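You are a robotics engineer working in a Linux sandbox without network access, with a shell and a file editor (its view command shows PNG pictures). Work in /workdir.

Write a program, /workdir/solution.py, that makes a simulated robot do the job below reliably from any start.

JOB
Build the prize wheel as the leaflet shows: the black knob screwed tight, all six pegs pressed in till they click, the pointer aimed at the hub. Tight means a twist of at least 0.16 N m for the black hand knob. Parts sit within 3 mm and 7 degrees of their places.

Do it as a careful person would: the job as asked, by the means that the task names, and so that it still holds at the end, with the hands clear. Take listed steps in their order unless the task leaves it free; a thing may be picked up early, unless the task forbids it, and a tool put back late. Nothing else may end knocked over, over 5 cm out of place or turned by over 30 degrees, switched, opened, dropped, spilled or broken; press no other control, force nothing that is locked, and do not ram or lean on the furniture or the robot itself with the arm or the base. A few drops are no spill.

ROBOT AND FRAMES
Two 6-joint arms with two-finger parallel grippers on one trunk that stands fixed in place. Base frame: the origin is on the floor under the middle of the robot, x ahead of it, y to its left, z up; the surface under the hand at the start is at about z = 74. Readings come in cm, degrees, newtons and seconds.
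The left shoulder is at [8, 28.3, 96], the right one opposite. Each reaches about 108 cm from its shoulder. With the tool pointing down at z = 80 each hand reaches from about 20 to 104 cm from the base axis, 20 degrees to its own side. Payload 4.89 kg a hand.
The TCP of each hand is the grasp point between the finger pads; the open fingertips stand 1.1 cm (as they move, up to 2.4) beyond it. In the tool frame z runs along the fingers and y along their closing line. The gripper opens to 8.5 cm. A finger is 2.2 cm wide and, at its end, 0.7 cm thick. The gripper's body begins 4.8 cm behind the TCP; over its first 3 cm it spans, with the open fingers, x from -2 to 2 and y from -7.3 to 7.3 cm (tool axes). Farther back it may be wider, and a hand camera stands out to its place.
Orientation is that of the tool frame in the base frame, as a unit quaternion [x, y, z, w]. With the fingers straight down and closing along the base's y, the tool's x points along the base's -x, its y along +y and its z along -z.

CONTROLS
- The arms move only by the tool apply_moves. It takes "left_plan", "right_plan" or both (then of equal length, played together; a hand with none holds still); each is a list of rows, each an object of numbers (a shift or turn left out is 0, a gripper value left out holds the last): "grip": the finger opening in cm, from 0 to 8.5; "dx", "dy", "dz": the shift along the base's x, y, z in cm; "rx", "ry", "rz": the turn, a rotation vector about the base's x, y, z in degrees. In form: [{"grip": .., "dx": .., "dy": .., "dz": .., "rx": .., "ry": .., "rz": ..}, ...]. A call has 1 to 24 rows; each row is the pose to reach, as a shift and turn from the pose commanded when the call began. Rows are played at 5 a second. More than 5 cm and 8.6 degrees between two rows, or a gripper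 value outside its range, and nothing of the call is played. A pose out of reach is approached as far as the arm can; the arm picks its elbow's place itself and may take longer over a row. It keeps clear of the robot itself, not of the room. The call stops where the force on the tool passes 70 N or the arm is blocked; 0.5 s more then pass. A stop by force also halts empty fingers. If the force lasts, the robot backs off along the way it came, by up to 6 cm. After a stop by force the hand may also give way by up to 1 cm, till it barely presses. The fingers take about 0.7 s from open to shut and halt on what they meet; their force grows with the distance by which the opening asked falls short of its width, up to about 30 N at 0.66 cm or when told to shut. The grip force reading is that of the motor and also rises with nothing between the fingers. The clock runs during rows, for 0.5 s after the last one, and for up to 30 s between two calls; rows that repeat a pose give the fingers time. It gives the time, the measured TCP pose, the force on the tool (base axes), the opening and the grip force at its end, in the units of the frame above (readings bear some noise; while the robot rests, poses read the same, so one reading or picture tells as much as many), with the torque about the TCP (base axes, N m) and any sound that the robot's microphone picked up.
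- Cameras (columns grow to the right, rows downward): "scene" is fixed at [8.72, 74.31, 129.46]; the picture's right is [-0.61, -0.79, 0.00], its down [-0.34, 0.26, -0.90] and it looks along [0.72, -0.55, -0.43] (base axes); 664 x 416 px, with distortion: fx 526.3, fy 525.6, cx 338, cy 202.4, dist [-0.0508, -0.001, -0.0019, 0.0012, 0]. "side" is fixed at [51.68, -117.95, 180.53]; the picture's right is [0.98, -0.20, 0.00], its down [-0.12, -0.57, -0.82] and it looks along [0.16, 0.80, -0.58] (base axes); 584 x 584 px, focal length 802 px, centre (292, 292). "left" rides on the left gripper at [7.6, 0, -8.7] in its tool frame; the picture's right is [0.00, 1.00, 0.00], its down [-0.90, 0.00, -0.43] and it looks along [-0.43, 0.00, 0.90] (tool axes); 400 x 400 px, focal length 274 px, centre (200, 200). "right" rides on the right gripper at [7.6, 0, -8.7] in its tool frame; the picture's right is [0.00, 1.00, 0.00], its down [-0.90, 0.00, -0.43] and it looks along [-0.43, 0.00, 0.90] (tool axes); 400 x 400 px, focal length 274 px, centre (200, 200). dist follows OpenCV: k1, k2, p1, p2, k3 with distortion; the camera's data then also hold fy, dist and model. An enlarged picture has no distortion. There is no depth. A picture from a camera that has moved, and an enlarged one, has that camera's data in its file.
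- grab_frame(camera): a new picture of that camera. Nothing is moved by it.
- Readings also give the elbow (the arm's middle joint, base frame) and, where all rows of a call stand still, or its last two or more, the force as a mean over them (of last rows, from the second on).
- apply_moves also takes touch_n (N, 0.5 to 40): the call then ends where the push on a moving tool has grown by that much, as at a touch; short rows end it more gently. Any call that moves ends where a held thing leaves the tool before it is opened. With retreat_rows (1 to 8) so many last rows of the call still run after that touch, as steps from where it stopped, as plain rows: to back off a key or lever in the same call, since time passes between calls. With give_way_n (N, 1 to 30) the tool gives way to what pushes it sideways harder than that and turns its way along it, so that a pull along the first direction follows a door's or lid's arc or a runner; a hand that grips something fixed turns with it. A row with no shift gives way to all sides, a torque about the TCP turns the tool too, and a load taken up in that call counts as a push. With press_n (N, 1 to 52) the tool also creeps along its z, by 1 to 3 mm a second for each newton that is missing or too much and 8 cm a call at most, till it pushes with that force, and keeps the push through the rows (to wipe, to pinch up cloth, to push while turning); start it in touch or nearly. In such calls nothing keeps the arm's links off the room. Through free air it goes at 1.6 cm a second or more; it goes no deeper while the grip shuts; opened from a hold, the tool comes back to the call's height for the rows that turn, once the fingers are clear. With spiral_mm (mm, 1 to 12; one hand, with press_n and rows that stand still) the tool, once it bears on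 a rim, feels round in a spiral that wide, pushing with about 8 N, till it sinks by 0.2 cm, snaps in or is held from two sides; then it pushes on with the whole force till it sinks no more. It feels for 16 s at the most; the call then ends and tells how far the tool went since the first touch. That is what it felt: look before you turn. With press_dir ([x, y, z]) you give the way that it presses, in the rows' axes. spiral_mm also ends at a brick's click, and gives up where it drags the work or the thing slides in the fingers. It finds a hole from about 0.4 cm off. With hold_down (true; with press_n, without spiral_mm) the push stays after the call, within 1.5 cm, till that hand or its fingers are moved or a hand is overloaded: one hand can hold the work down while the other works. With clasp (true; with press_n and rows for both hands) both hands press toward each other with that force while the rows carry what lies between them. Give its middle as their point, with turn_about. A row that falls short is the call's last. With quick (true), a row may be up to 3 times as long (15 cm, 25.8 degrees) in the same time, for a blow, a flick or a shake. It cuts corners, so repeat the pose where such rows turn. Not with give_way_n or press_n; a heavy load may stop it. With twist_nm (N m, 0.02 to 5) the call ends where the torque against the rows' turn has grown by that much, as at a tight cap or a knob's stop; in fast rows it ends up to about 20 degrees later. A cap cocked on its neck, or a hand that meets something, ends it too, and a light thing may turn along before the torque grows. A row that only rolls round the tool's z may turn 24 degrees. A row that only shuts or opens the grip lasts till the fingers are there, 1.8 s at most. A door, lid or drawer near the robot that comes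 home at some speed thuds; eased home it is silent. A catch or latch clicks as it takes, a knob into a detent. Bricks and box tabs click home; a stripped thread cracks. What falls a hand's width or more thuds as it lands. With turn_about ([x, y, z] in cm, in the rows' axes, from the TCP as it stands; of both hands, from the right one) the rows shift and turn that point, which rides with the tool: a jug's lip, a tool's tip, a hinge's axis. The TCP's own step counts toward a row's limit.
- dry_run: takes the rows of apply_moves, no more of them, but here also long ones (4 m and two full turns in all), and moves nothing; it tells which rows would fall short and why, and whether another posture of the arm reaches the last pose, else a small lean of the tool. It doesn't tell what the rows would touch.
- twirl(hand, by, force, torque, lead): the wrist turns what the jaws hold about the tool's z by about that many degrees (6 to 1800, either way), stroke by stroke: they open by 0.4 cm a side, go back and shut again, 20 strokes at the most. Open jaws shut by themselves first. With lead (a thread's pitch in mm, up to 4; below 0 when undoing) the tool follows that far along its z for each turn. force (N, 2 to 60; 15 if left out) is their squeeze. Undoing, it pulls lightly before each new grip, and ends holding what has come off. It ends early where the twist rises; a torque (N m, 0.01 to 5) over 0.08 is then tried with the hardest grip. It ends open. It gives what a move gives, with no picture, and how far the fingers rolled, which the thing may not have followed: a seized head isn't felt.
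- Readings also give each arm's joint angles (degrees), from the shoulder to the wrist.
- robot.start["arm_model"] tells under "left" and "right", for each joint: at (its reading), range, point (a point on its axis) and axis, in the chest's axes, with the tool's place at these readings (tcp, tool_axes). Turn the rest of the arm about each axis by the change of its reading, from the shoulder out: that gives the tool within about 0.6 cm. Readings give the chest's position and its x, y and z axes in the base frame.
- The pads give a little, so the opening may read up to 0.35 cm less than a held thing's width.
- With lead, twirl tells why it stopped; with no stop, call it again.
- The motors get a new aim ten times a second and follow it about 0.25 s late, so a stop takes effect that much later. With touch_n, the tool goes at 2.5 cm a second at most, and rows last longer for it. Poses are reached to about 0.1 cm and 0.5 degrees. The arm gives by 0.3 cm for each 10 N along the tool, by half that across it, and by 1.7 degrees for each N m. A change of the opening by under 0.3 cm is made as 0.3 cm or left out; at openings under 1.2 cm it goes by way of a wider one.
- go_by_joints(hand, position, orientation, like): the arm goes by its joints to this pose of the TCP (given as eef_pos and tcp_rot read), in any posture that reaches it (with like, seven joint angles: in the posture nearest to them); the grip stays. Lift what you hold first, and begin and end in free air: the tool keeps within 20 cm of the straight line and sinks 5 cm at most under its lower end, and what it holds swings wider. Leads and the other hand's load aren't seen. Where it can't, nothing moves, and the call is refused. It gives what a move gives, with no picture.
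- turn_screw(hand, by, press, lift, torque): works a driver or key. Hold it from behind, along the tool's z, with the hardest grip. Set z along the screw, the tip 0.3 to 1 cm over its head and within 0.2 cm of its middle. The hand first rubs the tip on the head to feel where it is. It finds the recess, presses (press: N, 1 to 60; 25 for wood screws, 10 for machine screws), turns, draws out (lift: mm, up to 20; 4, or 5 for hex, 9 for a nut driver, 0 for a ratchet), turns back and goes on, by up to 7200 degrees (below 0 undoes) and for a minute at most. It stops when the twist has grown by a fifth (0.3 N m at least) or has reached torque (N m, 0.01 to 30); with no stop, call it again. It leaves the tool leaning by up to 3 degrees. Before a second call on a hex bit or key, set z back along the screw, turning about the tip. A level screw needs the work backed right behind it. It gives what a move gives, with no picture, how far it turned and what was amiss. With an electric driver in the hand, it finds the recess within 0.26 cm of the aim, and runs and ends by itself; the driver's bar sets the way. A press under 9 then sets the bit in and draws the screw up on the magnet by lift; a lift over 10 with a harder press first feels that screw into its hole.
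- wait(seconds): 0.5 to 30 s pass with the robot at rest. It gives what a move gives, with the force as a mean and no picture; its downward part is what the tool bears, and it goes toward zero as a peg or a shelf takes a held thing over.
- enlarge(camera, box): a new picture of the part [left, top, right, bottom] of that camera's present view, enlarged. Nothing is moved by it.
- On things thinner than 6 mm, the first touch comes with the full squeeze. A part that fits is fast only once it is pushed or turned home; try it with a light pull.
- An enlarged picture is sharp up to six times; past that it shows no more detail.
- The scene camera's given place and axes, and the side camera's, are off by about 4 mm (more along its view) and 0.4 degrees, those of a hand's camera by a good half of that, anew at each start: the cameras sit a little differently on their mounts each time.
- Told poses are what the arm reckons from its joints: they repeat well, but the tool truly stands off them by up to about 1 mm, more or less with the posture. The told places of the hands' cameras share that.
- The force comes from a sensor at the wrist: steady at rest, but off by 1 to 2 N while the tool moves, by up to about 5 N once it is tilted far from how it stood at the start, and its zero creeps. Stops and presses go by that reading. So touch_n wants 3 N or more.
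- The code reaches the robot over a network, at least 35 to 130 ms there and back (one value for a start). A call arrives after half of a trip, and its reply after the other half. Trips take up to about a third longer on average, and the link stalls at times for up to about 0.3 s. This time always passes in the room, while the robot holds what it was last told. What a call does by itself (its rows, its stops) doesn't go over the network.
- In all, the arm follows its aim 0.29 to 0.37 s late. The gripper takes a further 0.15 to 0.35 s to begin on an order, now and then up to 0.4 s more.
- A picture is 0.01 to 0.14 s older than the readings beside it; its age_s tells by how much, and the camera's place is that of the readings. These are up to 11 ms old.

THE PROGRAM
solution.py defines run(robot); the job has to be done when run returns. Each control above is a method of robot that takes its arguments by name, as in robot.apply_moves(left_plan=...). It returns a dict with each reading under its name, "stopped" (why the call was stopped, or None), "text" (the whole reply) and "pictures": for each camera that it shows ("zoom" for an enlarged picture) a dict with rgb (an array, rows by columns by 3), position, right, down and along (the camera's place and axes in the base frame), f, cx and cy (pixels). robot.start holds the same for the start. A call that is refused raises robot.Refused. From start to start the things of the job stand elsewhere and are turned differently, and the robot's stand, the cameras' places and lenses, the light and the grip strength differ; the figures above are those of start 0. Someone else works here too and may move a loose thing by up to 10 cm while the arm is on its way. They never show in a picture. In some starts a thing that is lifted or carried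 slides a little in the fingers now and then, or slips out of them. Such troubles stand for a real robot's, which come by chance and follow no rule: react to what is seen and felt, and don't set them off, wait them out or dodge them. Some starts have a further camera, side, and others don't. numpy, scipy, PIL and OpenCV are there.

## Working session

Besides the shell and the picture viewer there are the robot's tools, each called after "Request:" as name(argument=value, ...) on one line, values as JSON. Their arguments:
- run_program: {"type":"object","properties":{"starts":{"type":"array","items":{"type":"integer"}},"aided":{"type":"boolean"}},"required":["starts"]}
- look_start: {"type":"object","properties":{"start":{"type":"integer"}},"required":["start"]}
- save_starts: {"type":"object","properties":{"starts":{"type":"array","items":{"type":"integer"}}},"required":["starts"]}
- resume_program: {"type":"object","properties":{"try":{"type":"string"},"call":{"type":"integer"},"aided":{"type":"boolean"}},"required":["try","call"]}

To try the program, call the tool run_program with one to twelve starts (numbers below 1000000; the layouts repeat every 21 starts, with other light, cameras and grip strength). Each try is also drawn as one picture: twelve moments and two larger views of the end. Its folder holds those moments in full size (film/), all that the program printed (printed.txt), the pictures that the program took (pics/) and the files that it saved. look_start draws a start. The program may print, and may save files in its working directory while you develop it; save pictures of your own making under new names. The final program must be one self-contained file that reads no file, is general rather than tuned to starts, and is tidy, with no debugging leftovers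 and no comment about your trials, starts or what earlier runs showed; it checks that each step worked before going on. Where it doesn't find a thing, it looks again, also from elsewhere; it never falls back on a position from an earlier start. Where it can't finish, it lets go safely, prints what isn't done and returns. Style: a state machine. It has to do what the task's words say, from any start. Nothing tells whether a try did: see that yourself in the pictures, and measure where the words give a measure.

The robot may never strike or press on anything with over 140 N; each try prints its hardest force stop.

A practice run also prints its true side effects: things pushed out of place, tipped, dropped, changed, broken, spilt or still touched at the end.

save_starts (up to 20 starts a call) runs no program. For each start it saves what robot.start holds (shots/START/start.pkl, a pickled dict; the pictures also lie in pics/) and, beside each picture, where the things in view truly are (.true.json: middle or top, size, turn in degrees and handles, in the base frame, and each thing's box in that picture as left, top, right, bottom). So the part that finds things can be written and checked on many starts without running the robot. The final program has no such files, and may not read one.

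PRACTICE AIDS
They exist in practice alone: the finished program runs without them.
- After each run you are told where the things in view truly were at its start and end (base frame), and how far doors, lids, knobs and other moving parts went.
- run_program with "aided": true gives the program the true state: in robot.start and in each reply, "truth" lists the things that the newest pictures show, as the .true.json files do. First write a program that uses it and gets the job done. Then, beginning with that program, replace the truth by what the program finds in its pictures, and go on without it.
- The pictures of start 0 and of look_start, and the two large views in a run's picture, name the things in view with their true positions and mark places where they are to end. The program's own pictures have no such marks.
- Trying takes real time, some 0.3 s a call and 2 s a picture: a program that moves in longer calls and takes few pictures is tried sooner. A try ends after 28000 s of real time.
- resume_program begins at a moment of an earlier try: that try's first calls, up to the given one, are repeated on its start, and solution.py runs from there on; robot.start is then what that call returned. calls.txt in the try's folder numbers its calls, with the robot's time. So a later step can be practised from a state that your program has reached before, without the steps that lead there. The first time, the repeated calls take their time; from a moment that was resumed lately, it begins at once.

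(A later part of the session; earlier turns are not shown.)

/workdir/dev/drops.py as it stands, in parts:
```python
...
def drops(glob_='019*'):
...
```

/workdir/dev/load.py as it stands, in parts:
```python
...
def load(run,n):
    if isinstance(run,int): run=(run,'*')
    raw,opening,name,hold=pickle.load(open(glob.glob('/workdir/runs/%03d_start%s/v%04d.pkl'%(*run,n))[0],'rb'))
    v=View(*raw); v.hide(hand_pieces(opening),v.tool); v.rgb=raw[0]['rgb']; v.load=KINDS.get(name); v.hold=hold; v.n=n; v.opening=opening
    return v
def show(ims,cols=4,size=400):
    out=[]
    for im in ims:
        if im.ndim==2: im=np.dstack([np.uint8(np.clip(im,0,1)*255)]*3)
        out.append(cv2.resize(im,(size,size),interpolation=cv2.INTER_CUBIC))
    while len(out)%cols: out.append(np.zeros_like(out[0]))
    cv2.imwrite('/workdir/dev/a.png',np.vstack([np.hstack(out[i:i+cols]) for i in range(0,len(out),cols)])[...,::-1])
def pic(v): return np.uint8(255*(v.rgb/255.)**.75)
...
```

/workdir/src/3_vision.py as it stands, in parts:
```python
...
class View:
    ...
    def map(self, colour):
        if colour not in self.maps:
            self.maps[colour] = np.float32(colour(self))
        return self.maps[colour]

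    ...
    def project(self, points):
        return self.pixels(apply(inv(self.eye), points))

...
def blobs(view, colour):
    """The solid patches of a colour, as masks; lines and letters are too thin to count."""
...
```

```bash
cd /workdir && cat src/6_*.py
```

```text
# ---------------------------------------------------------------------------- what stands where

FAR_EDGE = 104.0            # no hand reaches beyond this


@dataclass(eq=False)
class Step:
    kind: Kind
    offset: np.ndarray      # the seat, from the wheel for a peg and from the base otherwise
    hover: float            # from this high over the seat the camera sees past the part
    marks: list = None      # outlines at the seat, in its frame


@dataclass(eq=False)
class Sighting:
    kind: Kind
    pose: np.ndarray
    score: float

    @property
    def middle(self):
        return apply(self.pose, self.kind.waist)

    def near(self, other, distance):
        return norm((self.middle - other.middle)[:2]) < distance


def leaflet():
    def under(kind, depth):
        return [([piece - (0, 0, depth) for piece in pieces], colour) for pieces, colour in kind.marks]
    return [Step(DISC, frame((0, 0, BASE_TOP)), 7.0),
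            Step(WHEEL, frame((0, 0, WHEEL_SEAT)), 7.0),
            Step(WASHER, frame((0, 0, HUB_TOP)), 4.0),
            Step(KNOB, frame((0, 0, KNOB_SEAT)), 4.5, under(WASHER, KNOB_SEAT - HUB_TOP)),
            *(Step(PEG, frame(HOLE_RING * direction(a) + (0, 0, WHEEL_FACE - WHEEL_SEAT)), 4.0, PEG_HOLE) for a in range(0, 360, 60)),
            Step(POST, frame((SOCKET, 0, BASE_TOP)), 4.6, POST_HOLE),
            Step(POINTER, frame((SOCKET, 0, POST_SHOULDER)), 6.0, under(POST, POST_SHOULDER - BASE_TOP))]


class Bench:
    """The base with what is built on it, and the loose parts as they were last seen."""

    def __init__(self):
        self.base, self.wheel = None, None
        self.todo, self.built, self.loose = leaflet(), [], []
        self.mistaken = []                  # sightings that did not stand a closer look
        self.trays = np.zeros((0, 4))       # the edges of trays round the part in hand, if it lies on the table

    def seat(self, step):
        return (self.wheel if step.kind is PEG else self.base) @ step.offset

    def obstacles(self, but=None):
        fitted = [(step.kind, self.seat(step)) for step in self.built]
        loose = [(part.kind, part.pose) for part in self.loose if part is not but and (part.score > 0.72 or part.kind is WHEEL)]
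        return np.vstack([pillars([(BASE, self.base)] + fitted + loose), self.trays])

    def sightings(self, kind):
        return [part for part in self.loose if part.kind is kind]

    def attitudes(self, kind, view, mask):
        """The ways in which a part can rest on what a patch lies on: the table, the wheel, the base or its tray."""
        carriers = [top for carrier, pose, top in ((WHEEL, self.wheel, WHEEL_FACE), (BASE, self.base, BASE_TOP))
                    if pose is not None and sample(view.cover(carrier.solid, pose), centroid(mask)) > 0.5]
        on_table = share_round(view, mask, cloth) > 0.5 and WHEEL_FACE not in carriers
        level = 0.0 if on_table else carriers[0] if carriers else kind.tray
        upright = frame((0, 0, level)) if level == kind.tray > 0 else kind.resting(frame(), level)
        return [upright, kind.resting(frame(pitch=90), level)] if kind.side_marks else [upright]

    def can_be(self, part):
        """Whether a sighting is within reach and is not a fitted part, a wheel's hub or a known mistake."""
        others = [Sighting(step.kind, self.seat(step), 1.0) for step in self.built] + self.mistaken
        hubs = [wheel.pose for wheel in self.sightings(WHEEL)] + [self.wheel] * (self.wheel is not None)
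        return (part.middle[0] < FAR_EDGE and not any(other.kind is part.kind and other.near(part, 1.2) for other in others)
                and (part.kind is not POST or all(apart(part.pose, hub) > 2.5 for hub in hubs)))

    def spot(self, kind, view):
        """The loose parts of a kind that a view may show, the likeliest first; a patch can give several."""
        if kind is WHEEL:
            found = spot_wheel(view, 0.0)
        else:
            found = [match_patch(kind, view, mask, pose) for mask in blobs(view, kind.blob) for pose in self.attitudes(kind, view, mask)]
        parts = [Sighting(kind, pose, score - 0.08 * kind.lying(pose)) for pose, score in found if kind is WHEEL or score > 0.55]
        return sorted(filter(self.can_be, parts), key=lambda part: -part.score)

    def scan(self, view):
        """Notes the loose parts in a view, and forgets those that are no longer there."""
        for kind in dict.fromkeys(step.kind for step in self.todo):
            for old in self.sightings(kind):
                pieces, colour = kind.marks_in(old.pose)[0]
                if view.shows(apply(old.pose, kind.points)).all():
                    if view.map(kind.blob or colour)[view.cover(pieces, old.pose) > 0].mean() < 0.1:
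                        self.loose.remove(old)
            for new in self.spot(kind, view):
                same = [old for old in self.sightings(kind) if old.near(new, kind.radius + 0.8)]
                if all(old.score < new.score or not old.near(new, 1.5) for old in same):
                    self.loose = [old for old in self.loose if old not in same] + [new]

    def spot_base(self, view):
        """Finds the base anew in a view; tells whether it is there."""
        found = spot_axle(view) if self.wheel is None else spot_wheel(view, WHEEL_SEAT)
        for pose, _ in found:
            if self.wheel is not None:
                self.wheel = pose
            self.base = turn_to_nose(view, pose)
        return bool(found)

    def track(self, views, whole):
        """Corrects the poses of wheel and base, and the base's turn if the views show the whole; tells whether they fit."""
        wheel = self.wheel
        if wheel is not None:
            wheel, quality = refine(WHEEL.marks[:1], views, wheel, 0.8, turn=0)
            if quality < 0.5:
                return False
            wheel = turn_to_sectors(views[0], wheel)
            for view, step in itertools.product(views, self.built):
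                view.hide(step.kind.solid, wheel if step.kind is WHEEL else self.seat(step))
        guesses = [self.base, turn_to_nose(views[0], self.base)] if whole else [self.base]
        base, quality = max((refine(BASE.marks, views, guess, 0.8, turn=30 * whole) for guess in guesses), key=lambda o: o[1])
        if quality > 0.6:
            self.base, self.wheel = base, wheel
        return quality > 0.6
```

```bash
cd /workdir && cat src/7_*.py; cat dev/footer.py
```

```text
# ---------------------------------------------------------------------------- the job

STATIONS = ((75, 36), (76, -18), (78, 8), (88, 45), (88, 15), (88, -15), (62, -15), (62, 15), (62, 45), (75, 62), (75, -42))
RELAY_STATIONS = ((64, 5), (64, -20), (64, 30), (82, 5))
CALIBRATION_VIEWS = ((0, 0, (0, 0, 16)), (65, 0, (3, 4, 9)), (30, 25, (-1, -3, 12)),
                     (-30, -15, (5, 4, 12)), (-65, 0, (3, -4, 9)), (0, 0, (0, 0, 6)))     # turn, lean, where in the tool frame
KNOB_TIGHT, KNOB_AIM = 0.19, 0.25       # N m; both have a margin over the 0.16 asked for
MAX_ROLL, MAX_STROKES = 145, 14
MAX_SETBACKS = 8            # in one step


class State(enum.Enum):
    SURVEY = enum.auto()
    CALIBRATE = enum.auto()
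    CHOOSE = enum.auto()
    FIND = enum.auto()
    PICK = enum.auto()
    SET_DOWN = enum.auto()
    AIM = enum.auto()
    INSERT = enum.auto()
    TIGHTEN = enum.auto()
    CLICK = enum.auto()
    CHECK = enum.auto()
    RECOVER = enum.auto()
    LEAVE = enum.auto()
    DONE = enum.auto()


class Job:
    """The state machine: each state is the method of its name and returns the next state."""

    def __init__(self, robot):
        self.arms = [Arm(robot, 'left'), Arm(robot, 'right')]
        self.arm = self.arms[0]         # the arm at work
        self.bench = Bench()
        self.step = None                # the step in hand
        self.part = None                # the loose part chosen for it
        self.rest = None                # where that part is set down on its way, if it takes two grasps
        self.goal = None                # where the held part is to go
        self.setbacks = 0

    def run(self):
        state = State.SURVEY
        while state is not State.DONE:
            try:
                state = getattr(self, state.name.lower())()
            except Setback as trouble:
                print(f'{state.name.lower()}: {trouble}')
                self.setbacks += 1
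                state = State.RECOVER if self.setbacks <= MAX_SETBACKS else State.LEAVE if state is not State.LEAVE else State.DONE

    # ------------------------------------------------------------------------ helpers

    def park(self, arm):
        """Takes an arm out of the way; a load stays over the table, where it came from."""
        if arm.load:
            arm.travel(arm.aloft(frame((*(self.part.pose - arm.aim @ arm.hold)[:2, 3], 0)) @ arm.aim))
            return
        spot = np.array([44.0, 46.0 * arm.side, 26.0])
        if norm(arm.pose[:3, 3] - spot) > 3:
            arm.travel(tool_at(spot, arm.outward(spot)))

    def other(self, arm):
        return self.arms[arm is self.arms[0]]

    def use(self, arm):
        """Gives the table to one arm."""
        self.park(self.other(arm))
        self.arm = arm
        return arm

    def stations(self, places=STATIONS):
        """Views of the table from one place after another."""
        for point in np.c_[places, np.zeros(len(places))]:
            free = [arm for arm in self.arms if arm.load is None]
            arm = self.use(min(free, key=lambda arm: norm(arm.shoulder - point)))
            arm.travel(arm.vantage(point, 23), grip=WIDE)
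            yield arm.look()

    def search(self, found, what):
        """Looks over the table until found() holds."""
        views = self.stations()
        while not found():
            view = next(views, None)
            if view is None:
                self.bench.mistaken.clear()
                raise Setback(f'{what} is nowhere to be seen')
            if self.bench.base is None:
                self.bench.spot_base(view)
            self.bench.scan(view)

    def measure_base(self):
        """Measures the base from above, and seeks it if it has moved. A held wheel blocks its hand's view."""
        bench, worker = self.bench, self.arm
        try:
            for _ in range(3):
                arm = self.use(self.other(worker) if worker.load is WHEEL else worker)
                arm.travel(arm.vantage(apply(bench.base, (2.5, 0, 0)), 22))
                if bench.track([arm.look_past()], whole=True):
                    return
                if not bench.spot_base(arm.look_past()) and not any(map(bench.spot_base, self.stations())):
                    break
            raise Setback('the base is nowhere to be seen')
        finally:
            self.arm = worker

    def inspect(self, part):
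        """Looks closely at a loose part and corrects its pose. Tells whether it is there, and forgets it if not."""
        kind, bench = part.kind, self.bench
        view = self.arm.look(apply(part.pose, kind.waist), 2 * kind.radius + 6)
        guesses = [new.pose for new in bench.spot(kind, view) if apart(new.pose, part.pose) < 3]
        for guess in guesses:
            pose, quality = refine(kind.marks, [view], guess, 0.4, turn=30 * bool(kind.period))
            if quality > 0.6:
                part.pose, part.score = pose, 1.0
                return True
        bench.loose.remove(part)
        bench.mistaken.append(part)
        bench.scan(self.arm.look())
        return False

    def check_hold(self):
        """Makes sure that the part is still in the fingers and finds how it sits there."""
        arm = self.arm
        kind = arm.load
        if abs(arm.opening - kind.width) > 0.4:
            arm.load = None
            raise Setback(f'the {kind.name} is not in the fingers')
        view = arm.look(apply(arm.pose @ arm.hold, kind.waist), 2 * kind.radius + 3)
        return refine_hold(kind, view, arm.hold)

    def gap(self):
        """How far the held part is above its goal."""
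        return (self.arm.pose @ self.arm.hold)[2, 3] - self.goal[2, 3]

    def release(self):
        arm = self.arm
        kind = arm.load
        arm.set_grip(kind.width + LET_GO)
        arm.load = None
        arm.go(arm.within_reach(raised(arm.aim, kind.top + 0.3)), step=1.0)

    # ------------------------------------------------------------------------ states

    def survey(self):
        bench = self.bench
        self.search(lambda: bench.base is not None and all(bench.sightings(step.kind) for step in bench.todo), 'a part')
        return State.CALIBRATE

    def calibrate(self):
        """Finds how each camera sits on its hand, and the table's height, from several views of a round part."""
        for arm in reversed(self.arms):
            if arm.calibrated:
                continue
            rounds = [part for part in self.bench.loose if not part.kind.period]
            part = min(rounds, key=lambda p: max(norm(p.pose[:2, 3] - arm.shoulder[:2]), 75) - 20 * p.score - p.kind.radius)
            self.use(arm).travel(arm.vantage(part.pose[:3, 3], 16))
            if not self.inspect(part):
                return State.SURVEY
            middle, views = apply(part.pose, part.kind.waist), []
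            for turn, lean, spot in CALIBRATION_VIEWS:
                arm.go(arm.within_reach(tool_at(middle, arm.outward(middle) + turn, lean) @ frame(-np.array(spot))))
                views.append(arm.look(middle, 2 * part.kind.radius + 3.5))
            mount, pose, quality = fit_mount(part.kind, views, part.pose)
            if quality < 0.7:
                raise Setback(f'the {arm.name} camera could not be calibrated')
            arm.mount, arm.calibrated = mount, True
            arm.table += pose[2, 3] - part.pose[2, 3]
            arm.aim = raised(arm.aim, part.pose[2, 3] - pose[2, 3])
        self.measure_base()
        return State.CHOOSE

    def choose(self):
        """Takes the next step; of the holes, the farthest comes first, so that no peg stands in the hand's way."""
        todo = self.bench.todo
        if not todo:
            return State.LEAVE
        alike = [step for step in todo if step.kind is todo[0].kind]
        self.step = max(alike, key=lambda step: norm(self.bench.seat(step)[:2, 3] - self.arms[0].shoulder[:2]))
        return State.FIND

    def find(self):
        """Chooses the part and the hand, and looks at the part from near."""
        kind, bench = self.step.kind, self.bench
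        self.search(lambda: bench.sightings(kind), f'the {kind.name}')
        seat, obstacles = bench.seat(self.step), bench.obstacles()
        plans = {part: make_plan(self.arms, kind, part.pose, seat, obstacles) for part in bench.sightings(kind)}
        self.part = min(plans, key=lambda part: min(plans[part].cost, 12) - 25 * part.score)
        plan, self.rest = plans[self.part], None
        if plan.arm is None:
            plan, self.rest = self.plan_rest(seat, obstacles)
        arm = self.use(plan.arm)
        point = self.part.pose[:3, 3]
        arm.travel(arm.vantage(point, 12 + kind.radius / 2, wrap(plan.yaw - arm.outward(point)), plan.lean / 2), grip=kind.width + JAW_GAP)
        return State.PICK if self.inspect(self.part) else State.FIND

    def plan_rest(self, seat, obstacles):
        """A free place on the table from which the part can go on to its seat, and the plan that takes it there."""
        kind, pose = self.part.kind, self.part.pose
        for view in self.stations(RELAY_STATIONS):
            best = Plan(), None
            for spot in free_spots(view, kind.width / 2 + 2.6)[:6]:
                for yaw in range(0, kind.period or 1, 30):
                    rest = frame((*spot, -kind.bottom), yaw)
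                    plan = make_plan(self.arms, kind, pose, rest, obstacles)
                    plan.cost += make_plan(self.arms, kind, rest, seat, obstacles).cost if plan.arm else 0
                    if plan.cost < best[0].cost:
                        best = plan, rest
            if best[1] is not None:
                return best
        self.bench.loose.remove(self.part)
        raise Setback(f'no hand can take the {kind.name} where it is')

    def pick(self):
        arm, part, kind = self.arm, self.part, self.part.kind
        goal = self.bench.seat(self.step) if self.rest is None else self.rest
        plan = make_plan([arm], kind, part.pose, goal, self.bench.obstacles())
        if plan.arm is None:
            raise Setback(f'the {arm.name} hand cannot take the {kind.name} after all')
        above = kind.top - kind.tips + 0.5
        arm.travel(arm.within_reach(raised(grasp(kind, part.pose, plan.yaw, plan.lean), above + 1.5)))
        before = yaw_of(part.pose)
        if not self.inspect(part):
            raise Setback(f'the {kind.name} is not where it was')
        tool = grasp(kind, part.pose, plan.yaw + (wrap(yaw_of(part.pose) - before, kind.period) if kind.grips else 0), plan.lean)
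        arm.go(raised(tool, above), step=1.0)
        arm.go(tool, step=0.5, touch_n=8)
        arm.set_grip(0)
        self.bench.loose.remove(part)
        arm.load, arm.hold = kind, inv(arm.pose) @ part.pose
        arm.hold[1, 3] = 0
        self.check_hold()
        arm.go(raised(arm.aim, 0.8 - kind.bottom), step=0.4)
        return State.AIM if self.rest is None else State.SET_DOWN

    def set_down(self):
        arm = self.arm
        kind = arm.load
        self.goal = self.rest @ frame(yaw=best_turn(arm, kind, arm.hold, self.rest, self.bench.obstacles())[1])
        arm.travel(arm.within_reach(raised(self.goal @ inv(arm.hold), 1.5)))
        self.check_hold()
        arm.move(raised(self.goal @ inv(arm.hold), -0.05), step=0.4, touch_n=5)
        if self.gap() > 0.3:
            raise Setback(f'the {kind.name} met something on its way down')
        self.release()
        self.bench.loose.append(Sighting(kind, self.goal, 1.0))
        return State.FIND

    def aim(self):
        """Carries the part over its seat and measures both."""
        arm, step, bench = self.arm, self.step, self.bench
        kind = step.kind
        self.use(arm)
        cost, turn = best_turn(arm, kind, arm.hold, bench.seat(step), bench.obstacles())
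        hover = raised(bench.seat(step) @ frame(yaw=turn) @ inv(arm.hold), step.hover)
        views = []
        for aside in (5, -5) if kind is WHEEL else (0,):
            (arm.go if views else arm.travel)(arm.within_reach(hover @ frame((0, aside, 0))))
            views.append(arm.look_past(bench.seat(step)[:3, 3], 5) if step.marks else arm.look_past())
        self.check_hold()
        if step.marks:
            seat, quality = refine(step.marks, views, bench.seat(step), 0.4, turn=0)
            found = quality > 0.5
        else:
            found, seat = bench.track(views, whole=False), bench.seat(step)
        if not found:
            raise Setback(f'the seat of the {kind.name} is not where it was')
        self.goal = seat @ frame(yaw=turn)
        return State.INSERT

    def insert(self):
        """Lowers the part by touch; where it bears on a rim, the hand feels for the hole."""
        arm, kind = self.arm, self.step.kind
        tool = self.goal @ inv(arm.hold)
        arm.snapped = False
        arm.go(raised(tool, kind.stroke + 0.5), step=1.0, touch_n=8)
        arm.move(raised(tool, -0.05), step=0.25, touch_n=5)
        if kind is KNOB:
            return State.TIGHTEN
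        for force in (6, 10, 10, 14, 14):
            if self.gap() < (kind.stroke - 0.3 if kind is PEG else 0.07):
                break
            if force > 6 and self.gap() > kind.stroke - 0.2:
                arm.press(force, spiral_mm=4)
            else:
                arm.press(force, rows=8)
            if self.gap() > 0.3 and kind is not PEG:
                arm.move(raised(arm.aim, -self.gap() - 0.05), step=0.25, touch_n=5)
        if self.gap() > (kind.stroke - 0.3 if kind is PEG else 0.3):
            raise Setback(f'the {kind.name} does not go home')
        if kind is PEG:
            return State.CLICK
        self.release()
        return State.CHECK

    def tighten(self):
        """Runs the knob down its thread in strokes, and ends in small steps till the wrist feels it tight."""
        arm, axis = self.arm, self.goal[:3, 3]
        zero = arm.twist
        arm.press(3)
        arm.screw(axis, arm.roll + MAX_ROLL, 8, press_n=3, press_dir=DOWN)
        level = arm.pose
        arm.go(raised(level, 0.3), step=0.1)
        if arm.pose[2, 3] - level[2, 3] > 0.2:
            raise Setback('the knob has not caught the thread')
        arm.go(level)
        for _ in range(MAX_STROKES):
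            arm.set_grip(KNOB.width + JAW_GAP)
            zero = arm.twist
            arm.screw(axis, -60 * ((MAX_ROLL + 15 - arm.roll) // 60), 8)
            arm.set_grip(0)
            if not arm.screw(axis, arm.roll + MAX_ROLL, 6, THREAD_PITCH, twist_nm=0.1):
                continue
            twist = 0.0
            for _ in range(8):
                if twist < KNOB_AIM:
                    arm.screw(axis, 3, 1)
                    twist = max(twist, arm.twist - zero)
            if twist > KNOB_TIGHT:
                self.release()
                return State.CHECK
        self.release()
        raise Setback('the knob does not get tight')

    def click(self):
        """Presses a peg till it snaps in: first in the fingers, then from above with the shut fingertips."""
        arm = self.arm
        for force in (12, 17, 22):
            if not arm.snapped and self.gap() > -0.2:
                arm.press(force, rows=8)
        self.release()
        if not arm.snapped:
            arm.set_grip(0)
            top = apply(self.goal, (0, 0, PEG.top))
            arm.move(raised(posed(top, arm.aim[:3, :3]) @ frame((0, 0, -tip_length(0))), -0.1), step=0.25, touch_n=5)
            for force in (15, 25, 35):
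                if not arm.snapped:
                    arm.press(force, rows=8)
            arm.go(arm.aloft(arm.aim), step=1.0)
        if not arm.snapped:
            raise Setback('the peg has not clicked')
        return State.CHECK

    def check(self):
        step, bench = self.step, self.bench
        if step.kind is WHEEL:
            bench.wheel = bench.seat(step)
        bench.todo.remove(step)
        bench.built.append(step)
        self.measure_base()
        self.setbacks = 0
        return State.CHOOSE

    def recover(self):
        """Backs off and looks again at what may have changed."""
        arm, bench = self.arm, self.bench
        if not all(a.calibrated for a in self.arms):
            bench.base, bench.loose = None, []
            return State.SURVEY
        if arm.move(arm.aloft(arm.aim), step=0.5, touch_n=7) and arm.load:
            self.release()
        if arm.load and abs(arm.opening - arm.load.width) > 0.4:
            arm.load = None
        if arm.load:
            self.measure_base()
            return State.AIM if self.rest is None else State.SET_DOWN
        arm.travel(arm.vantage(arm.aim[:3, 3] * (1, 1, 0), 23), grip=WIDE)
        bench.scan(arm.look())
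        self.measure_base()
        return State.CHOOSE

    def leave(self):
        for arm in self.arms:
            self.park(arm)
        if self.bench.todo:
            print('not done:', ', '.join(step.kind.name for step in self.bench.todo))
        return State.DONE


def run(robot):
    Job(robot).run()


# ======================= development logging =======================
import time as _time, traceback as _tb, pickle as _pk, sys as _sys
np.set_printoptions(precision=2, suppress=True, linewidth=220)
_S = {'n': 0, 'truth': {}, 'pic': 0}
import builtins as _bi
_log = open('log.txt', 'w')
def print(*a, **k):
    _bi.print(*a, file=_log, flush=True)
    if a and isinstance(a[0], str) and a[0][:1].isalpha(): _bi.print('#%d' % _S['n'], *a)
def _p(pose): return '[%.2f %.2f %.2f y%.1f t%.1f]' % (*pose[:3, 3], yaw_of(pose), tilt_of(pose))
def _t(pose): return '[%.2f %.2f %.2f y%.1f l%.1f]' % (*pose[:3, 3], yaw_of(pose), lean_of(pose))
_call = Arm.call
def call(self, control, **a):
    r = _call(self, control, **a); _S['n'] += 1; R = self.reading
    extra = [l for l in R['text'].split('\n') if l.strip() and not l.startswith(('left_', 'right_', 'chest', 'time_s', 'left joints', 'right joints', 'stopped in', 'truth'))]
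    o = {k: v for k, v in a.items() if not k.endswith('_plan') and k != 'press_dir'}
    print('   #%d t%.0f %s %s %s F%s T%s o%.2f %s %s' % (_S['n'], R['time_s'], self.name[0], o or '', _t(self.pose), self.force, R[self.name + '_torque'], self.opening, ('STOP ' + r[:330].replace('the force on the tool changed by as much as was asked; the commanded pose now lies on the row\'s line, as far along as the tool got', 'touch')) if r else '', extra or ''))
    return r
Arm.call = call
_View = View.__init__
def vinit(self, picture, *a):
    _View(self, picture, *a); self.rgb = picture['rgb']; _S['n'] += 1; self.n = _S['n']
    self.raw = ({k: picture[k] for k in ('rgb', 'f', 'cx', 'cy')}, *a)
View.__init__ = vinit
_look = Arm.look
def look(self, *a):
    v = _look(self, *a)
    _pk.dump((v.raw, self.opening, self.load and self.load.name, self.hold), open('v%04d.pkl' % v.n, 'wb'))
    return v
Arm.look = look
_fit = fit
def fit(marks, views, place, spread, reach=12, values=None):
    v, q = _fit(marks, views, place, spread, reach, values)
    for view in views:
        im = cv2.resize(np.uint8(255 * (view.rgb / 255.) ** .75), None, fx=1.5, fy=1.5, interpolation=cv2.INTER_CUBIC)
        for pieces, colour in marks:
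            t = trace(view, pieces, None, place(v, view), 3); px = view.pixels(apply(place(v, view), t.points)); g = t.gaps(place(v, view))
            for p, w, gg in zip(px, t.weights, g): cv2.circle(im, tuple(np.int32(p * 1.5)), 1, (0, 255, 0) if w > .5 and abs(gg) < 2 else (255, 0, 0), -1)
        _S['pic'] += 1; cv2.imwrite('f%04d_%03d_%s_%02d.jpg' % (view.n, _S['pic'], marks[0][1].__name__, q * 99), im[..., ::-1])
    print('      fit v%d %s q%.2f' % (views[0].n, marks[0][1].__name__, q), v)
    return v, q
_refine = refine
def refine(*a, **k):
    p, q = _refine(*a, **k); print('        ->', _p(p)); return p, q
def _wrap(name):
    f = getattr(Job, name)
    def g(self):
        print('== %s %s  cpu %.0f' % (name, self.step.kind.name if self.step else '', _time.process_time()))
        r = f(self)
        if name == 'survey': print('   base', _p(self.bench.base)); [print('   ', s.kind.name, _p(s.pose), '%.2f' % s.score) for s in self.bench.loose]
        if name == 'calibrate': print('   tables', [a.table for a in self.arms])
        return r
    setattr(Job, name, g)
for _s in State:
    if hasattr(Job, _s.name.lower()): _wrap(_s.name.lower())
_gap = Job.gap
def gap(self):
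    g = _gap(self)
    if _S.get('gap') != _S['n']: print('      gap %.2f' % g)
    _S['gap'] = _S['n']; return g
Job.gap = gap
_hold = Job.check_hold
def check_hold(self):
    arm = self.arm; kind = arm.load
    r = _hold(self)
    tr = arm.robot.last.get('truth') if hasattr(arm.robot, 'last') else None
    if tr:
        tr = tr['things'] if isinstance(tr, dict) else tr
        mid = apply(arm.pose @ arm.hold, (-.36 if kind is POINTER else 0, 0, (kind.top + kind.bottom) / 2)) + (0, 0, 74)
        t = min((t for t in tr if 'centre' in t), key=lambda t: norm(np.array(t['centre']) - mid) + 50 * (kind.name not in t['name']))
        d = arm.pose[:3, :3].T @ (np.array(t['centre']) - mid)
        print('      HOLD v%d %s true offset' % (_S['n'], kind.name), d, 'yaw', t.get('yaw'), 'tilt', t.get('tilt'), 'SLID' if norm(d) > .2 else '')
    return r
Job.check_hold = check_hold
class _Robot:
    def __init__(self, robot): self.r, self.start, self.Refused, self.last = robot, robot.start, robot.Refused, robot.start
    def __getattr__(self, name):
        def f(**k):
            self.last = getattr(self.r, name)(**k); return self.last
        return f
def run(robot):
    robot = _Robot(robot)
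    try:
        Job(robot).run()
    except Exception:
        print(' ' + _tb.format_exc()); print('CRASH', _tb.format_exc().strip().split('\n')[-1])
```

```bash
cd /workdir && cat dev/t14.py dev/drops.py dev/load.py dev/ed.py dev/exp_drop.py dev/t9.py dev/brief.py; ls runs | tail -30
```

```text
exec(open('/workdir/dev/load.py').read()); exec(open('/workdir/dev/drops.py').read())
import time
ims=[]
def base_of(run):
    L=open('/workdir/runs/%03d_start%d/log.txt'%run).read()
    m=re.findall(r'off_cloth.*\n\s+-> \[(\S+) (\S+) \S+ y(\S+)',L)[-1]; return frame((float(m[0]),float(m[1]),0),float(m[2]))
for i,d in enumerate(drops()):
    k=d['kind']; b=Bench(); b.base=base_of(d['run']); b.wheel=raised(b.base,2.8); t0=time.time()
    far,*vs=[load(d['run'],n) for n in d['views']]
    f=[p for p in b.spot(k,far)]; hit=[p for p in f if norm((p.middle-d['c'])[:2])<2]
    gs=[p for p in b.spot(k,vs[0]) if norm((p.middle-d['c'])[:2])<2.2]
    poses=[p.pose for p in gs]+[turned(p.pose,180,apply(p.pose,np.vstack(k.side_marks[0][0])).mean(0)) for p in gs if k.lying(p.pose)]
    R=sorted((triangulate(k,vs,p) for p in poses),key=lambda r:-r[1])
    s='%2d %-7s far %s false %s | '%(i,k.name,['%.2f'%p.score for p in hit],['%.2f'%p.score for p in f if p not in hit and p.pose[2,3]!=k.tray][:4])
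    if R:
        pose=R[0][0]; mid=apply(pose,(-.36 if k is POINTER else 0,0,(k.top+k.bottom)/2))
        s+='q %s err %s tilt %.1f (%d) low %.2f %.1fs'%(['%.2f'%r[1] for r in R],mid-d['c'],tilt_of(pose),d['tilt'],k.lowest(pose),time.time()-t0)
        ims.append(draw(vs[0],k.solid,settle(k,pose)))
    else: ims.append(pic(vs[0]))
    print(s)
show(ims,6,270)
import re
def drops(glob_='019*'):
    out=[]
    for f in sorted(glob.glob('/workdir/runs/'+glob_+'/log.txt')):
        run=tuple(map(int,re.search(r'(\d+)_start(\d+)',f).groups()))
        for l in open(f):
            m=re.match(r'DROPPED (\w+) at \[(.*)\] lies \[(.*)\] yaw (\S+) tilt (\S+) views \[(.*)\]',l)
            if m: out.append(dict(run=run,kind=KINDS[m[1]],at=np.array(m[2].split(),float),c=np.array(m[3].split(),float),yaw=float(m[4]),tilt=float(m[5]),views=list(map(int,m[6].split(',')))))
    return out
import pickle, glob, sys
exec(''.join(open(f).read() for f in sorted(glob.glob('/workdir/src/[1-9]_*.py'))))
np.set_printoptions(precision=2,suppress=True,linewidth=200)
KINDS={k.name:k for k in (BASE,DISC,WHEEL,WASHER,KNOB,PEG,POST,POINTER)}
def load(run,n):
    if isinstance(run,int): run=(run,'*')
    raw,opening,name,hold=pickle.load(open(glob.glob('/workdir/runs/%03d_start%s/v%04d.pkl'%(*run,n))[0],'rb'))
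    v=View(*raw); v.hide(hand_pieces(opening),v.tool); v.rgb=raw[0]['rgb']; v.load=KINDS.get(name); v.hold=hold; v.n=n; v.opening=opening
    return v
def show(ims,cols=4,size=400):
    out=[]
    for im in ims:
        if im.ndim==2: im=np.dstack([np.uint8(np.clip(im,0,1)*255)]*3)
        out.append(cv2.resize(im,(size,size),interpolation=cv2.INTER_CUBIC))
    while len(out)%cols: out.append(np.zeros_like(out[0]))
    cv2.imwrite('/workdir/dev/a.png',np.vstack([np.hstack(out[i:i+cols]) for i in range(0,len(out),cols)])[...,::-1])
def pic(v): return np.uint8(255*(v.rgb/255.)**.75)
def P(pose): return '[%.2f %.2f %.2f y%.1f t%.1f]' % (*pose[:3, 3], yaw_of(pose), tilt_of(pose))
def draw(v,pieces,pose,im=None,col=(255,0,255)):
    im=pic(v).copy() if im is None else im
    for p in outline(v,pieces,inv(v.eye)@pose)[1]: cv2.circle(im,tuple(np.int32(p)),1,col,-1)
    return im
def sub(f,a,b,n=1):
    f='/workdir/'+f; s=open(f).read(); assert s.count(a)>=1,(f,a)
    assert n!=1 or s.count(a)==1,('several',f,a)
    open(f,'w').write(s.replace(a,b))
def between(f,a,b,new):
    f='/workdir/'+f; s=open(f).read(); i=s.index(a); j=s.index(b,i) if b else len(s); open(f,'w').write(s[:i]+new+s[j:])
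G,K,V,A,P,B,J=['src/'+x for x in ('1_geometry.py','2_kit.py','3_vision.py','4_arm.py','5_plan.py','6_bench.py','7_job.py')]

# ---- experiment: let parts go on their way and photograph where they land
import random as _rnd
def _truth(robot):
    t = robot.last.get('truth'); return t['things'] if isinstance(t, dict) else t
_aim0 = Job.aim
def aim(self):
    arm, kind = self.arm, self.step.kind
    if kind in (DISC, WHEEL): return _aim0(self)
    return _drop(self)
def _drop(self):
    arm, kind = self.arm, self.step.kind
    arm.go(arm.aloft(arm.aim))
    a, b = arm.aim[:3, 3], self.bench.seat(self.step)[:3, 3]
    f = _rnd.uniform(0.1, 1.0)
    goal = arm.within_reach(frame((*((b - a) * f)[:2], 0)) @ arm.aim)
    d = (b - a) * (1, 1, 0); d /= norm(d)
    n = max(int(norm(goal[:3, 3] - a) / 2.5), 1)
    path = [frame((goal[:3, 3] - a) * i / n) @ arm.aim for i in range(1, n + 1)][-19:]
    path += [arm.within_reach(frame(d * 2.5 * i) @ goal) for i in (1, 2)]
    now = arm.aim
    rows = [row(t[:3, 3] - now[:3, 3], np.eye(3), kind.width + 2 if i >= len(path) - 3 else None) for i, t in enumerate(path)]
    arm.aim = path[-1]; arm.play(rows); arm.load = None
    arm.travel(arm.vantage(goal[:3, 3] * (1, 1, 0), 23), grip=WIDE)
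    v = arm.look()
    tr = [t for t in _truth(arm.robot) if kind.name in t['name'] and (kind is POST or 'post' not in t['name'])]
    tr = [t for t in tr if not any(norm(np.array(t['centre'])[:2] - o) < .3 for o in _S.setdefault('old', []))]
    if tr:
        t = min(tr, key=lambda t: norm(np.array(t['centre'])[:2] - goal[:2, 3]) - .1 * t['tilt'])
        c = np.array(t['centre']) - (0, 0, 74); _S['old'].append(c[:2]); ns = [v.n]
        for turn in (-25, 25):
            arm.travel(arm.vantage(c, 12, turn)); ns.append(arm.look(c, 10).n)
        print('DROPPED', kind.name, 'at', goal[:2, 3], 'lies', c, 'yaw', t['yaw'], 'tilt', t['tilt'], 'views', ns)
    else: print('DROPPED', kind.name, 'at', goal[:2, 3], 'unseen', v.n)
    self.bench.loose = [p for p in self.bench.loose]; self.bench.mistaken += [Sighting(kind, frame((*o, 0)), 0) for o in _S["old"][-1:]]
    self.bench.todo.remove(self.step)
    return State.CHOOSE
Job.aim = aim
Job.set_down = _drop
import pickle, json, time, sys
exec(''.join(open('/workdir/src/'+f).read() for f in ('1_geometry.py','2_kit.py','3_vision.py','4_arm.py','5_plan.py')))
N={'base':BASE,'disc':DISC,'rainbow':WHEEL,'washer':WASHER,'knob':KNOB,'peg':PEG,'post':POST,'red pointer':POINTER}
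def things(i):
    T={}
    for c in ['scene','left','right','side']:
        for t in json.load(open(f'/workdir/shots/{i}/pics/000_{c}.true.json'))['things']: T[(t['name'],tuple(t['centre']))]=t
    out=[]
    for t in T.values():
        for n,k in N.items():
            if n in t['name']:
                out.append((k,frame((*t['centre'][:2],k.tray),t['yaw'])@frame((-1.88 if k is BASE else .36 if k is POINTER else 0,0,0))))
    return out
class R: pass
for i in range(20):
    r=R(); r.start=pickle.load(open(f'/workdir/shots/{i}/start.pkl','rb')); arms=[Arm(r,'left'),Arm(r,'right')]
    T=things(i); base=[p for k,p in T if k is BASE][0]
    holes=sorted([base@frame(7.4*direction(a)+(0,0,3.8)) for a in range(0,360,60)],key=lambda p:-norm(p[:2,3]-(6,42)))
    steps=[(DISC,raised(base,2)),(WHEEL,raised(base,2.8)),(WASHER,raised(base,5.6)),(KNOB,raised(base,6.2))]+[(PEG,h) for h in holes]+[(POST,base@frame((11.2,0,2))),(POINTER,base@frame((11.2,0,4.6)))]
    o=[]; t0=time.time()
    for k,goal in steps:
        ob=pillars(T)
        P=[(make_plan(arms,k,p,goal,ob),j) for j,(kk,p) in enumerate(T) if kk is k and p[2,3]==k.tray]
        pl,j=min(P,key=lambda x:x[0].cost)
        if pl.arm:
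            hold=inv(grasp(k,T[j][1],pl.yaw,pl.lean))@T[j][1]; c,turn=best_turn(pl.arm,k,hold,goal,ob); y2=yaw_of(goal@frame(yaw=turn)@inv(hold))
        o.append('%s:%s'%(k.name[:3],'%s%d/%d>%d(%.1f)'%(pl.arm.name[0],pl.lean,wrap(pl.yaw),y2,pl.cost) if pl.arm else '--'))
        T[j]=(k,goal)
    print(i,'%.0fs'%(time.time()-t0),' '.join(o))
import sys,re,glob
# brief.py runglob : one line per step
for f in sorted(glob.glob('/workdir/runs/'+sys.argv[1]+'/log.txt')):
    print('##',f.split('/')[-2]); line=''; st=''; L=open(f).read().split('\n')
    for i,l in enumerate(L):
        if l.startswith('=='):
            st=l.split()[1]
            if st=='find': print(line); line='%s:'%l.split()[2][:4]
            if st in('set_down','recover','click','review'): line+=' <%s>'%st
            continue
        m=re.match(r'\s+#(\d+) t(\d+) (\w)',l)
        if m:
            n,arm=m[1],m[3]
            if 'spiral' in l: line+=' SPIRAL#'+n
            if 'heard' in l: line+=' '+'/'.join(re.findall(r"heard: ([\w ,]+)",l))
            if 'left the tool' in l: line+=' DROP#'+n
            if 'out of reach' in l: line+=' REACH#'+n
            if 'TWIST' in l or 'torque grew' in l: line+=' tw'
            if st=='tighten' and 'o3.' in l and 'twist_nm' not in l and ' tw' in line: line+=' '+re.search(r'T\[[^\]]*, (\S+)\]',l)[1]
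            if st=='pick' and 'touch_n' in l: line+=' %s#%s l%s'%(arm,n,re.search(r' l(-?\d+)',l[l.index('['):])[1])
        m=re.match(r'\s+gap (\S+)',l)
        if m: line+=' g'+m[1]
        m=re.match(r'\s+fit v(\d+) (\w+) q(\S+)',l)
        if m and float(m[3])<0.7 and '->' in L[i+1]: line+=' (v%s %s %s)'%(m[1],m[2],m[3])
        if 'SLID' in l: line+=' SLID'+re.search(r'v\d+',l)[0]+re.search(r'\[.*\]',l)[0]+l[l.index('tilt'):].split('SLID')[0]
        if l[:1].isalpha(): line+=' !!'+l[:70]
        if st=='check' and 'painted' in l and '->' in L[i+1] and len(L)>i+3 and 'off_cloth' in L[i+2]:
            y=[float(re.search(r'y(\S+)',x)[1]) for x in (L[i+1],L[i+3])]; line+=' w%+.0f'%((y[0]-y[1]+180)%360-180)
    print(line)
007_start7
008_start7
009_start7
010_start7
011_start7
012_start0
012_start1
013_start0
013_start1
013_start2
013_start3
013_start4
013_start5
014_start0
015_start0
016_start0
017_start1
017_start2
017_start3
017_start4
017_start5
017_start6
017_start8
017_start9
018_start10
018_start11
018_start12
019_start10
019_start11
019_start12
```

```bash
cd /workdir && time python3 dev/t14.py
```

```text
 0 washer  far ['0.83'] false [] | q ['1.00'] err [ 0.04 -0.03  0.19] tilt 12.9 (180) low -0.17 0.3s
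 1 knob    far ['0.63', '0.60'] false [] | q ['1.00', '0.43', '0.40'] err [ 0.05 -0.07  0.05] tilt 1.5 (0) low 3.83 1.3s
 2 peg     far ['0.80', '0.70'] false ['0.87', '0.68', '0.62', '0.60'] | q ['0.90', '0.89', '0.61'] err [ 0.02 -0.06 -0.  ] tilt 89.4 (90) low 0.04 1.6s
 3 peg     far ['0.92', '0.55'] false ['0.86', '0.63', '0.58', '0.49'] | q ['1.00', '0.44', '0.33'] err [-0.05 -0.09 -0.03] tilt 1.5 (0) low 0.61 1.1s
 4 peg     far ['0.83'] false ['0.83', '0.53', '0.51'] | q ['0.94', '0.92', '0.62'] err [ 0.02 -0.24 -0.43] tilt 61.2 (90) low -0.66 0.8s
 5 peg     far [] false ['0.80', '0.77'] | q ['1.00', '0.46', '0.20'] err [ 0.05 -0.12 -0.03] tilt 0.4 (0) low 3.72 0.7s
 6 peg     far ['0.84', '0.57'] false ['0.86', '0.84', '0.65', '0.64'] | q ['0.95', '0.94', '0.62'] err [-0.03  0.59 -0.22] tilt 49.6 (90) low -0.66 0.7s
 7 peg     far ['0.85', '0.67'] false ['0.84', '0.84', '0.78', '0.74'] | q ['0.93', '0.83', '0.62'] err [-0.   -0.04 -0.  ] tilt 93.1 (90) low -0.02 0.6s
 8 post    far ['0.71', '0.54'] false [] | q ['0.86', '0.56', '0.43'] err [ 0.05 -0.17 -0.1 ] tilt 88.4 (90) low -0.13 0.5s
 9 pointer far ['0.86'] false [] | q ['0.98'] err [ 0.01 -0.11  0.  ] tilt 0.9 (0) low -0.04 0.3s
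10 washer  far ['0.81'] false [] | q ['1.00'] err [-0.05 -0.05  0.04] tilt 0.2 (0) low -0.01 0.2s
11 knob    far ['0.63', '0.61'] false [] | q ['0.49', '0.36', '0.26'] err [-0.   -0.06  0.09] tilt 93.3 (90) low 0.01 0.8s
12 peg     far ['0.85', '0.83'] false ['0.56'] | q ['0.95', '0.86', '0.65'] err [-0.62 -0.02 -0.07] tilt 90.3 (90) low -0.03 0.8s
13 peg     far ['0.93', '0.61'] false ['0.86', '0.79', '0.68'] | q ['1.00', '0.42', '0.33'] err [ 0.04 -0.06  0.03] tilt 0.9 (0) low -0.02 0.6s
14 peg     far ['0.84', '0.57'] false ['0.87', '0.78', '0.70', '0.68'] | q ['0.91', '0.88', '0.62'] err [-0.63  0.34 -0.15] tilt 67.1 (90) low -0.40 0.8s
15 peg     far ['0.92', '0.59'] false ['0.84', '0.77', '0.73', '0.72'] | q ['1.00', '0.44', '0.18'] err [-0.04 -0.06  0.02] tilt 0.8 (0) low -0.03 0.7s
16 peg     far ['0.79', '0.65'] false ['0.94', '0.86', '0.82', '0.74'] | q ['0.96', '0.61'] err [ 0.08 -0.01 -0.1 ] tilt 90.5 (90) low -0.07 0.9s
17 peg     far ['0.84', '0.57'] false ['0.95', '0.85', '0.84', '0.82'] | q ['0.95', '0.80', '0.60'] err [ 0.02 -0.02 -0.05] tilt 88.5 (90) low -0.02 0.9s
18 post    far ['0.62'] false [] | q ['0.87', '0.33', '0.31'] err [ 0.03 -0.01 -0.02] tilt 0.2 (0) low 1.98 0.5s
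19 pointer far ['0.87'] false [] | q ['0.99'] err [ 0.  0. -0.] tilt 0.9 (180) low -0.02 0.3s
20 washer  far ['0.78'] false [] | q ['0.91'] err [-0.03  0.02  0.2 ] tilt 13.1 (0) low -0.16 0.2s
21 knob    far ['0.49'] false [] | q ['0.36', '0.35', '0.33'] err [ 0.81  0.44 -2.31] tilt 88.5 (90) low 1.44 0.9s
22 peg     far ['0.95', '0.61'] false ['0.82', '0.57', '0.57', '0.56'] | q ['1.00', '0.71', '0.18'] err [ 0.   -0.02  0.  ] tilt 0.5 (0) low 0.45 0.9s
23 peg     far [] false ['0.92', '0.74'] | q ['0.95', '0.60'] err [-0.02 -0.   -0.02] tilt 92.6 (90) low 3.78 0.6s
24 peg     far ['0.80', '0.75'] false ['0.93', '0.73', '0.62', '0.61'] | q ['0.89', '0.84', '0.41'] err [-0.04 -0.06 -0.12] tilt 90.7 (90) low -0.09 1.0s
25 peg     far [] false ['0.79', '0.55'] | q ['0.86', '0.61'] err [-0.04 -0.02  0.11] tilt 96.1 (90) low 3.83 0.5s
26 peg     far ['0.87', '0.56'] false ['0.93', '0.76', '0.75', '0.74'] | q ['0.92', '0.63'] err [ 0.03 -0.03 -0.14] tilt 87.5 (90) low -0.12 0.5s
27 peg     far ['0.78', '0.60'] false ['0.82', '0.81', '0.58'] | q ['0.91', '0.88', '0.67'] err [-0.77  0.07 -0.25] tilt 66.2 (90) low -0.41 0.6s
28 post    far ['0.66'] false [] | q ['0.90', '0.37', '0.34'] err [-0.06 -0.01  0.05] tilt 0.7 (0) low 0.04 0.4s
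29 pointer far ['0.88'] false [] | q ['0.99'] err [-0.07 -0.   -0.01] tilt 1.0 (0) low 2.05 0.3s
real	0m21.474s
user	0m21.462s
sys	0m0.200s
```

```bash
cd /workdir && cat > dev/t15.py <<'E'
exec(open('/workdir/dev/load.py').read()); exec(open('/workdir/dev/drops.py').read())
D=drops(); ims=[]
for i in (11,21):
    d=D[i]; v=load(d['run'],d['views'][1]); ims+=[pic(v),v.map(dull_black),v.map(black),v.map(dark)]
for i in (5,23):
    d=D[i]; v=load(d['run'],d['views'][0]); p=v.project(d['c']).astype(int); s=np.s_[max(p[1]-60,0):p[1]+60,max(p[0]-60,0):p[0]+60]
    ims+=[pic(v),pic(v)[s],v.map(white)[s],sum(blobs(v,white))[s]*1.]
show(ims,4,330)
E
python3 dev/t15.py
```

```text
(no output)
```

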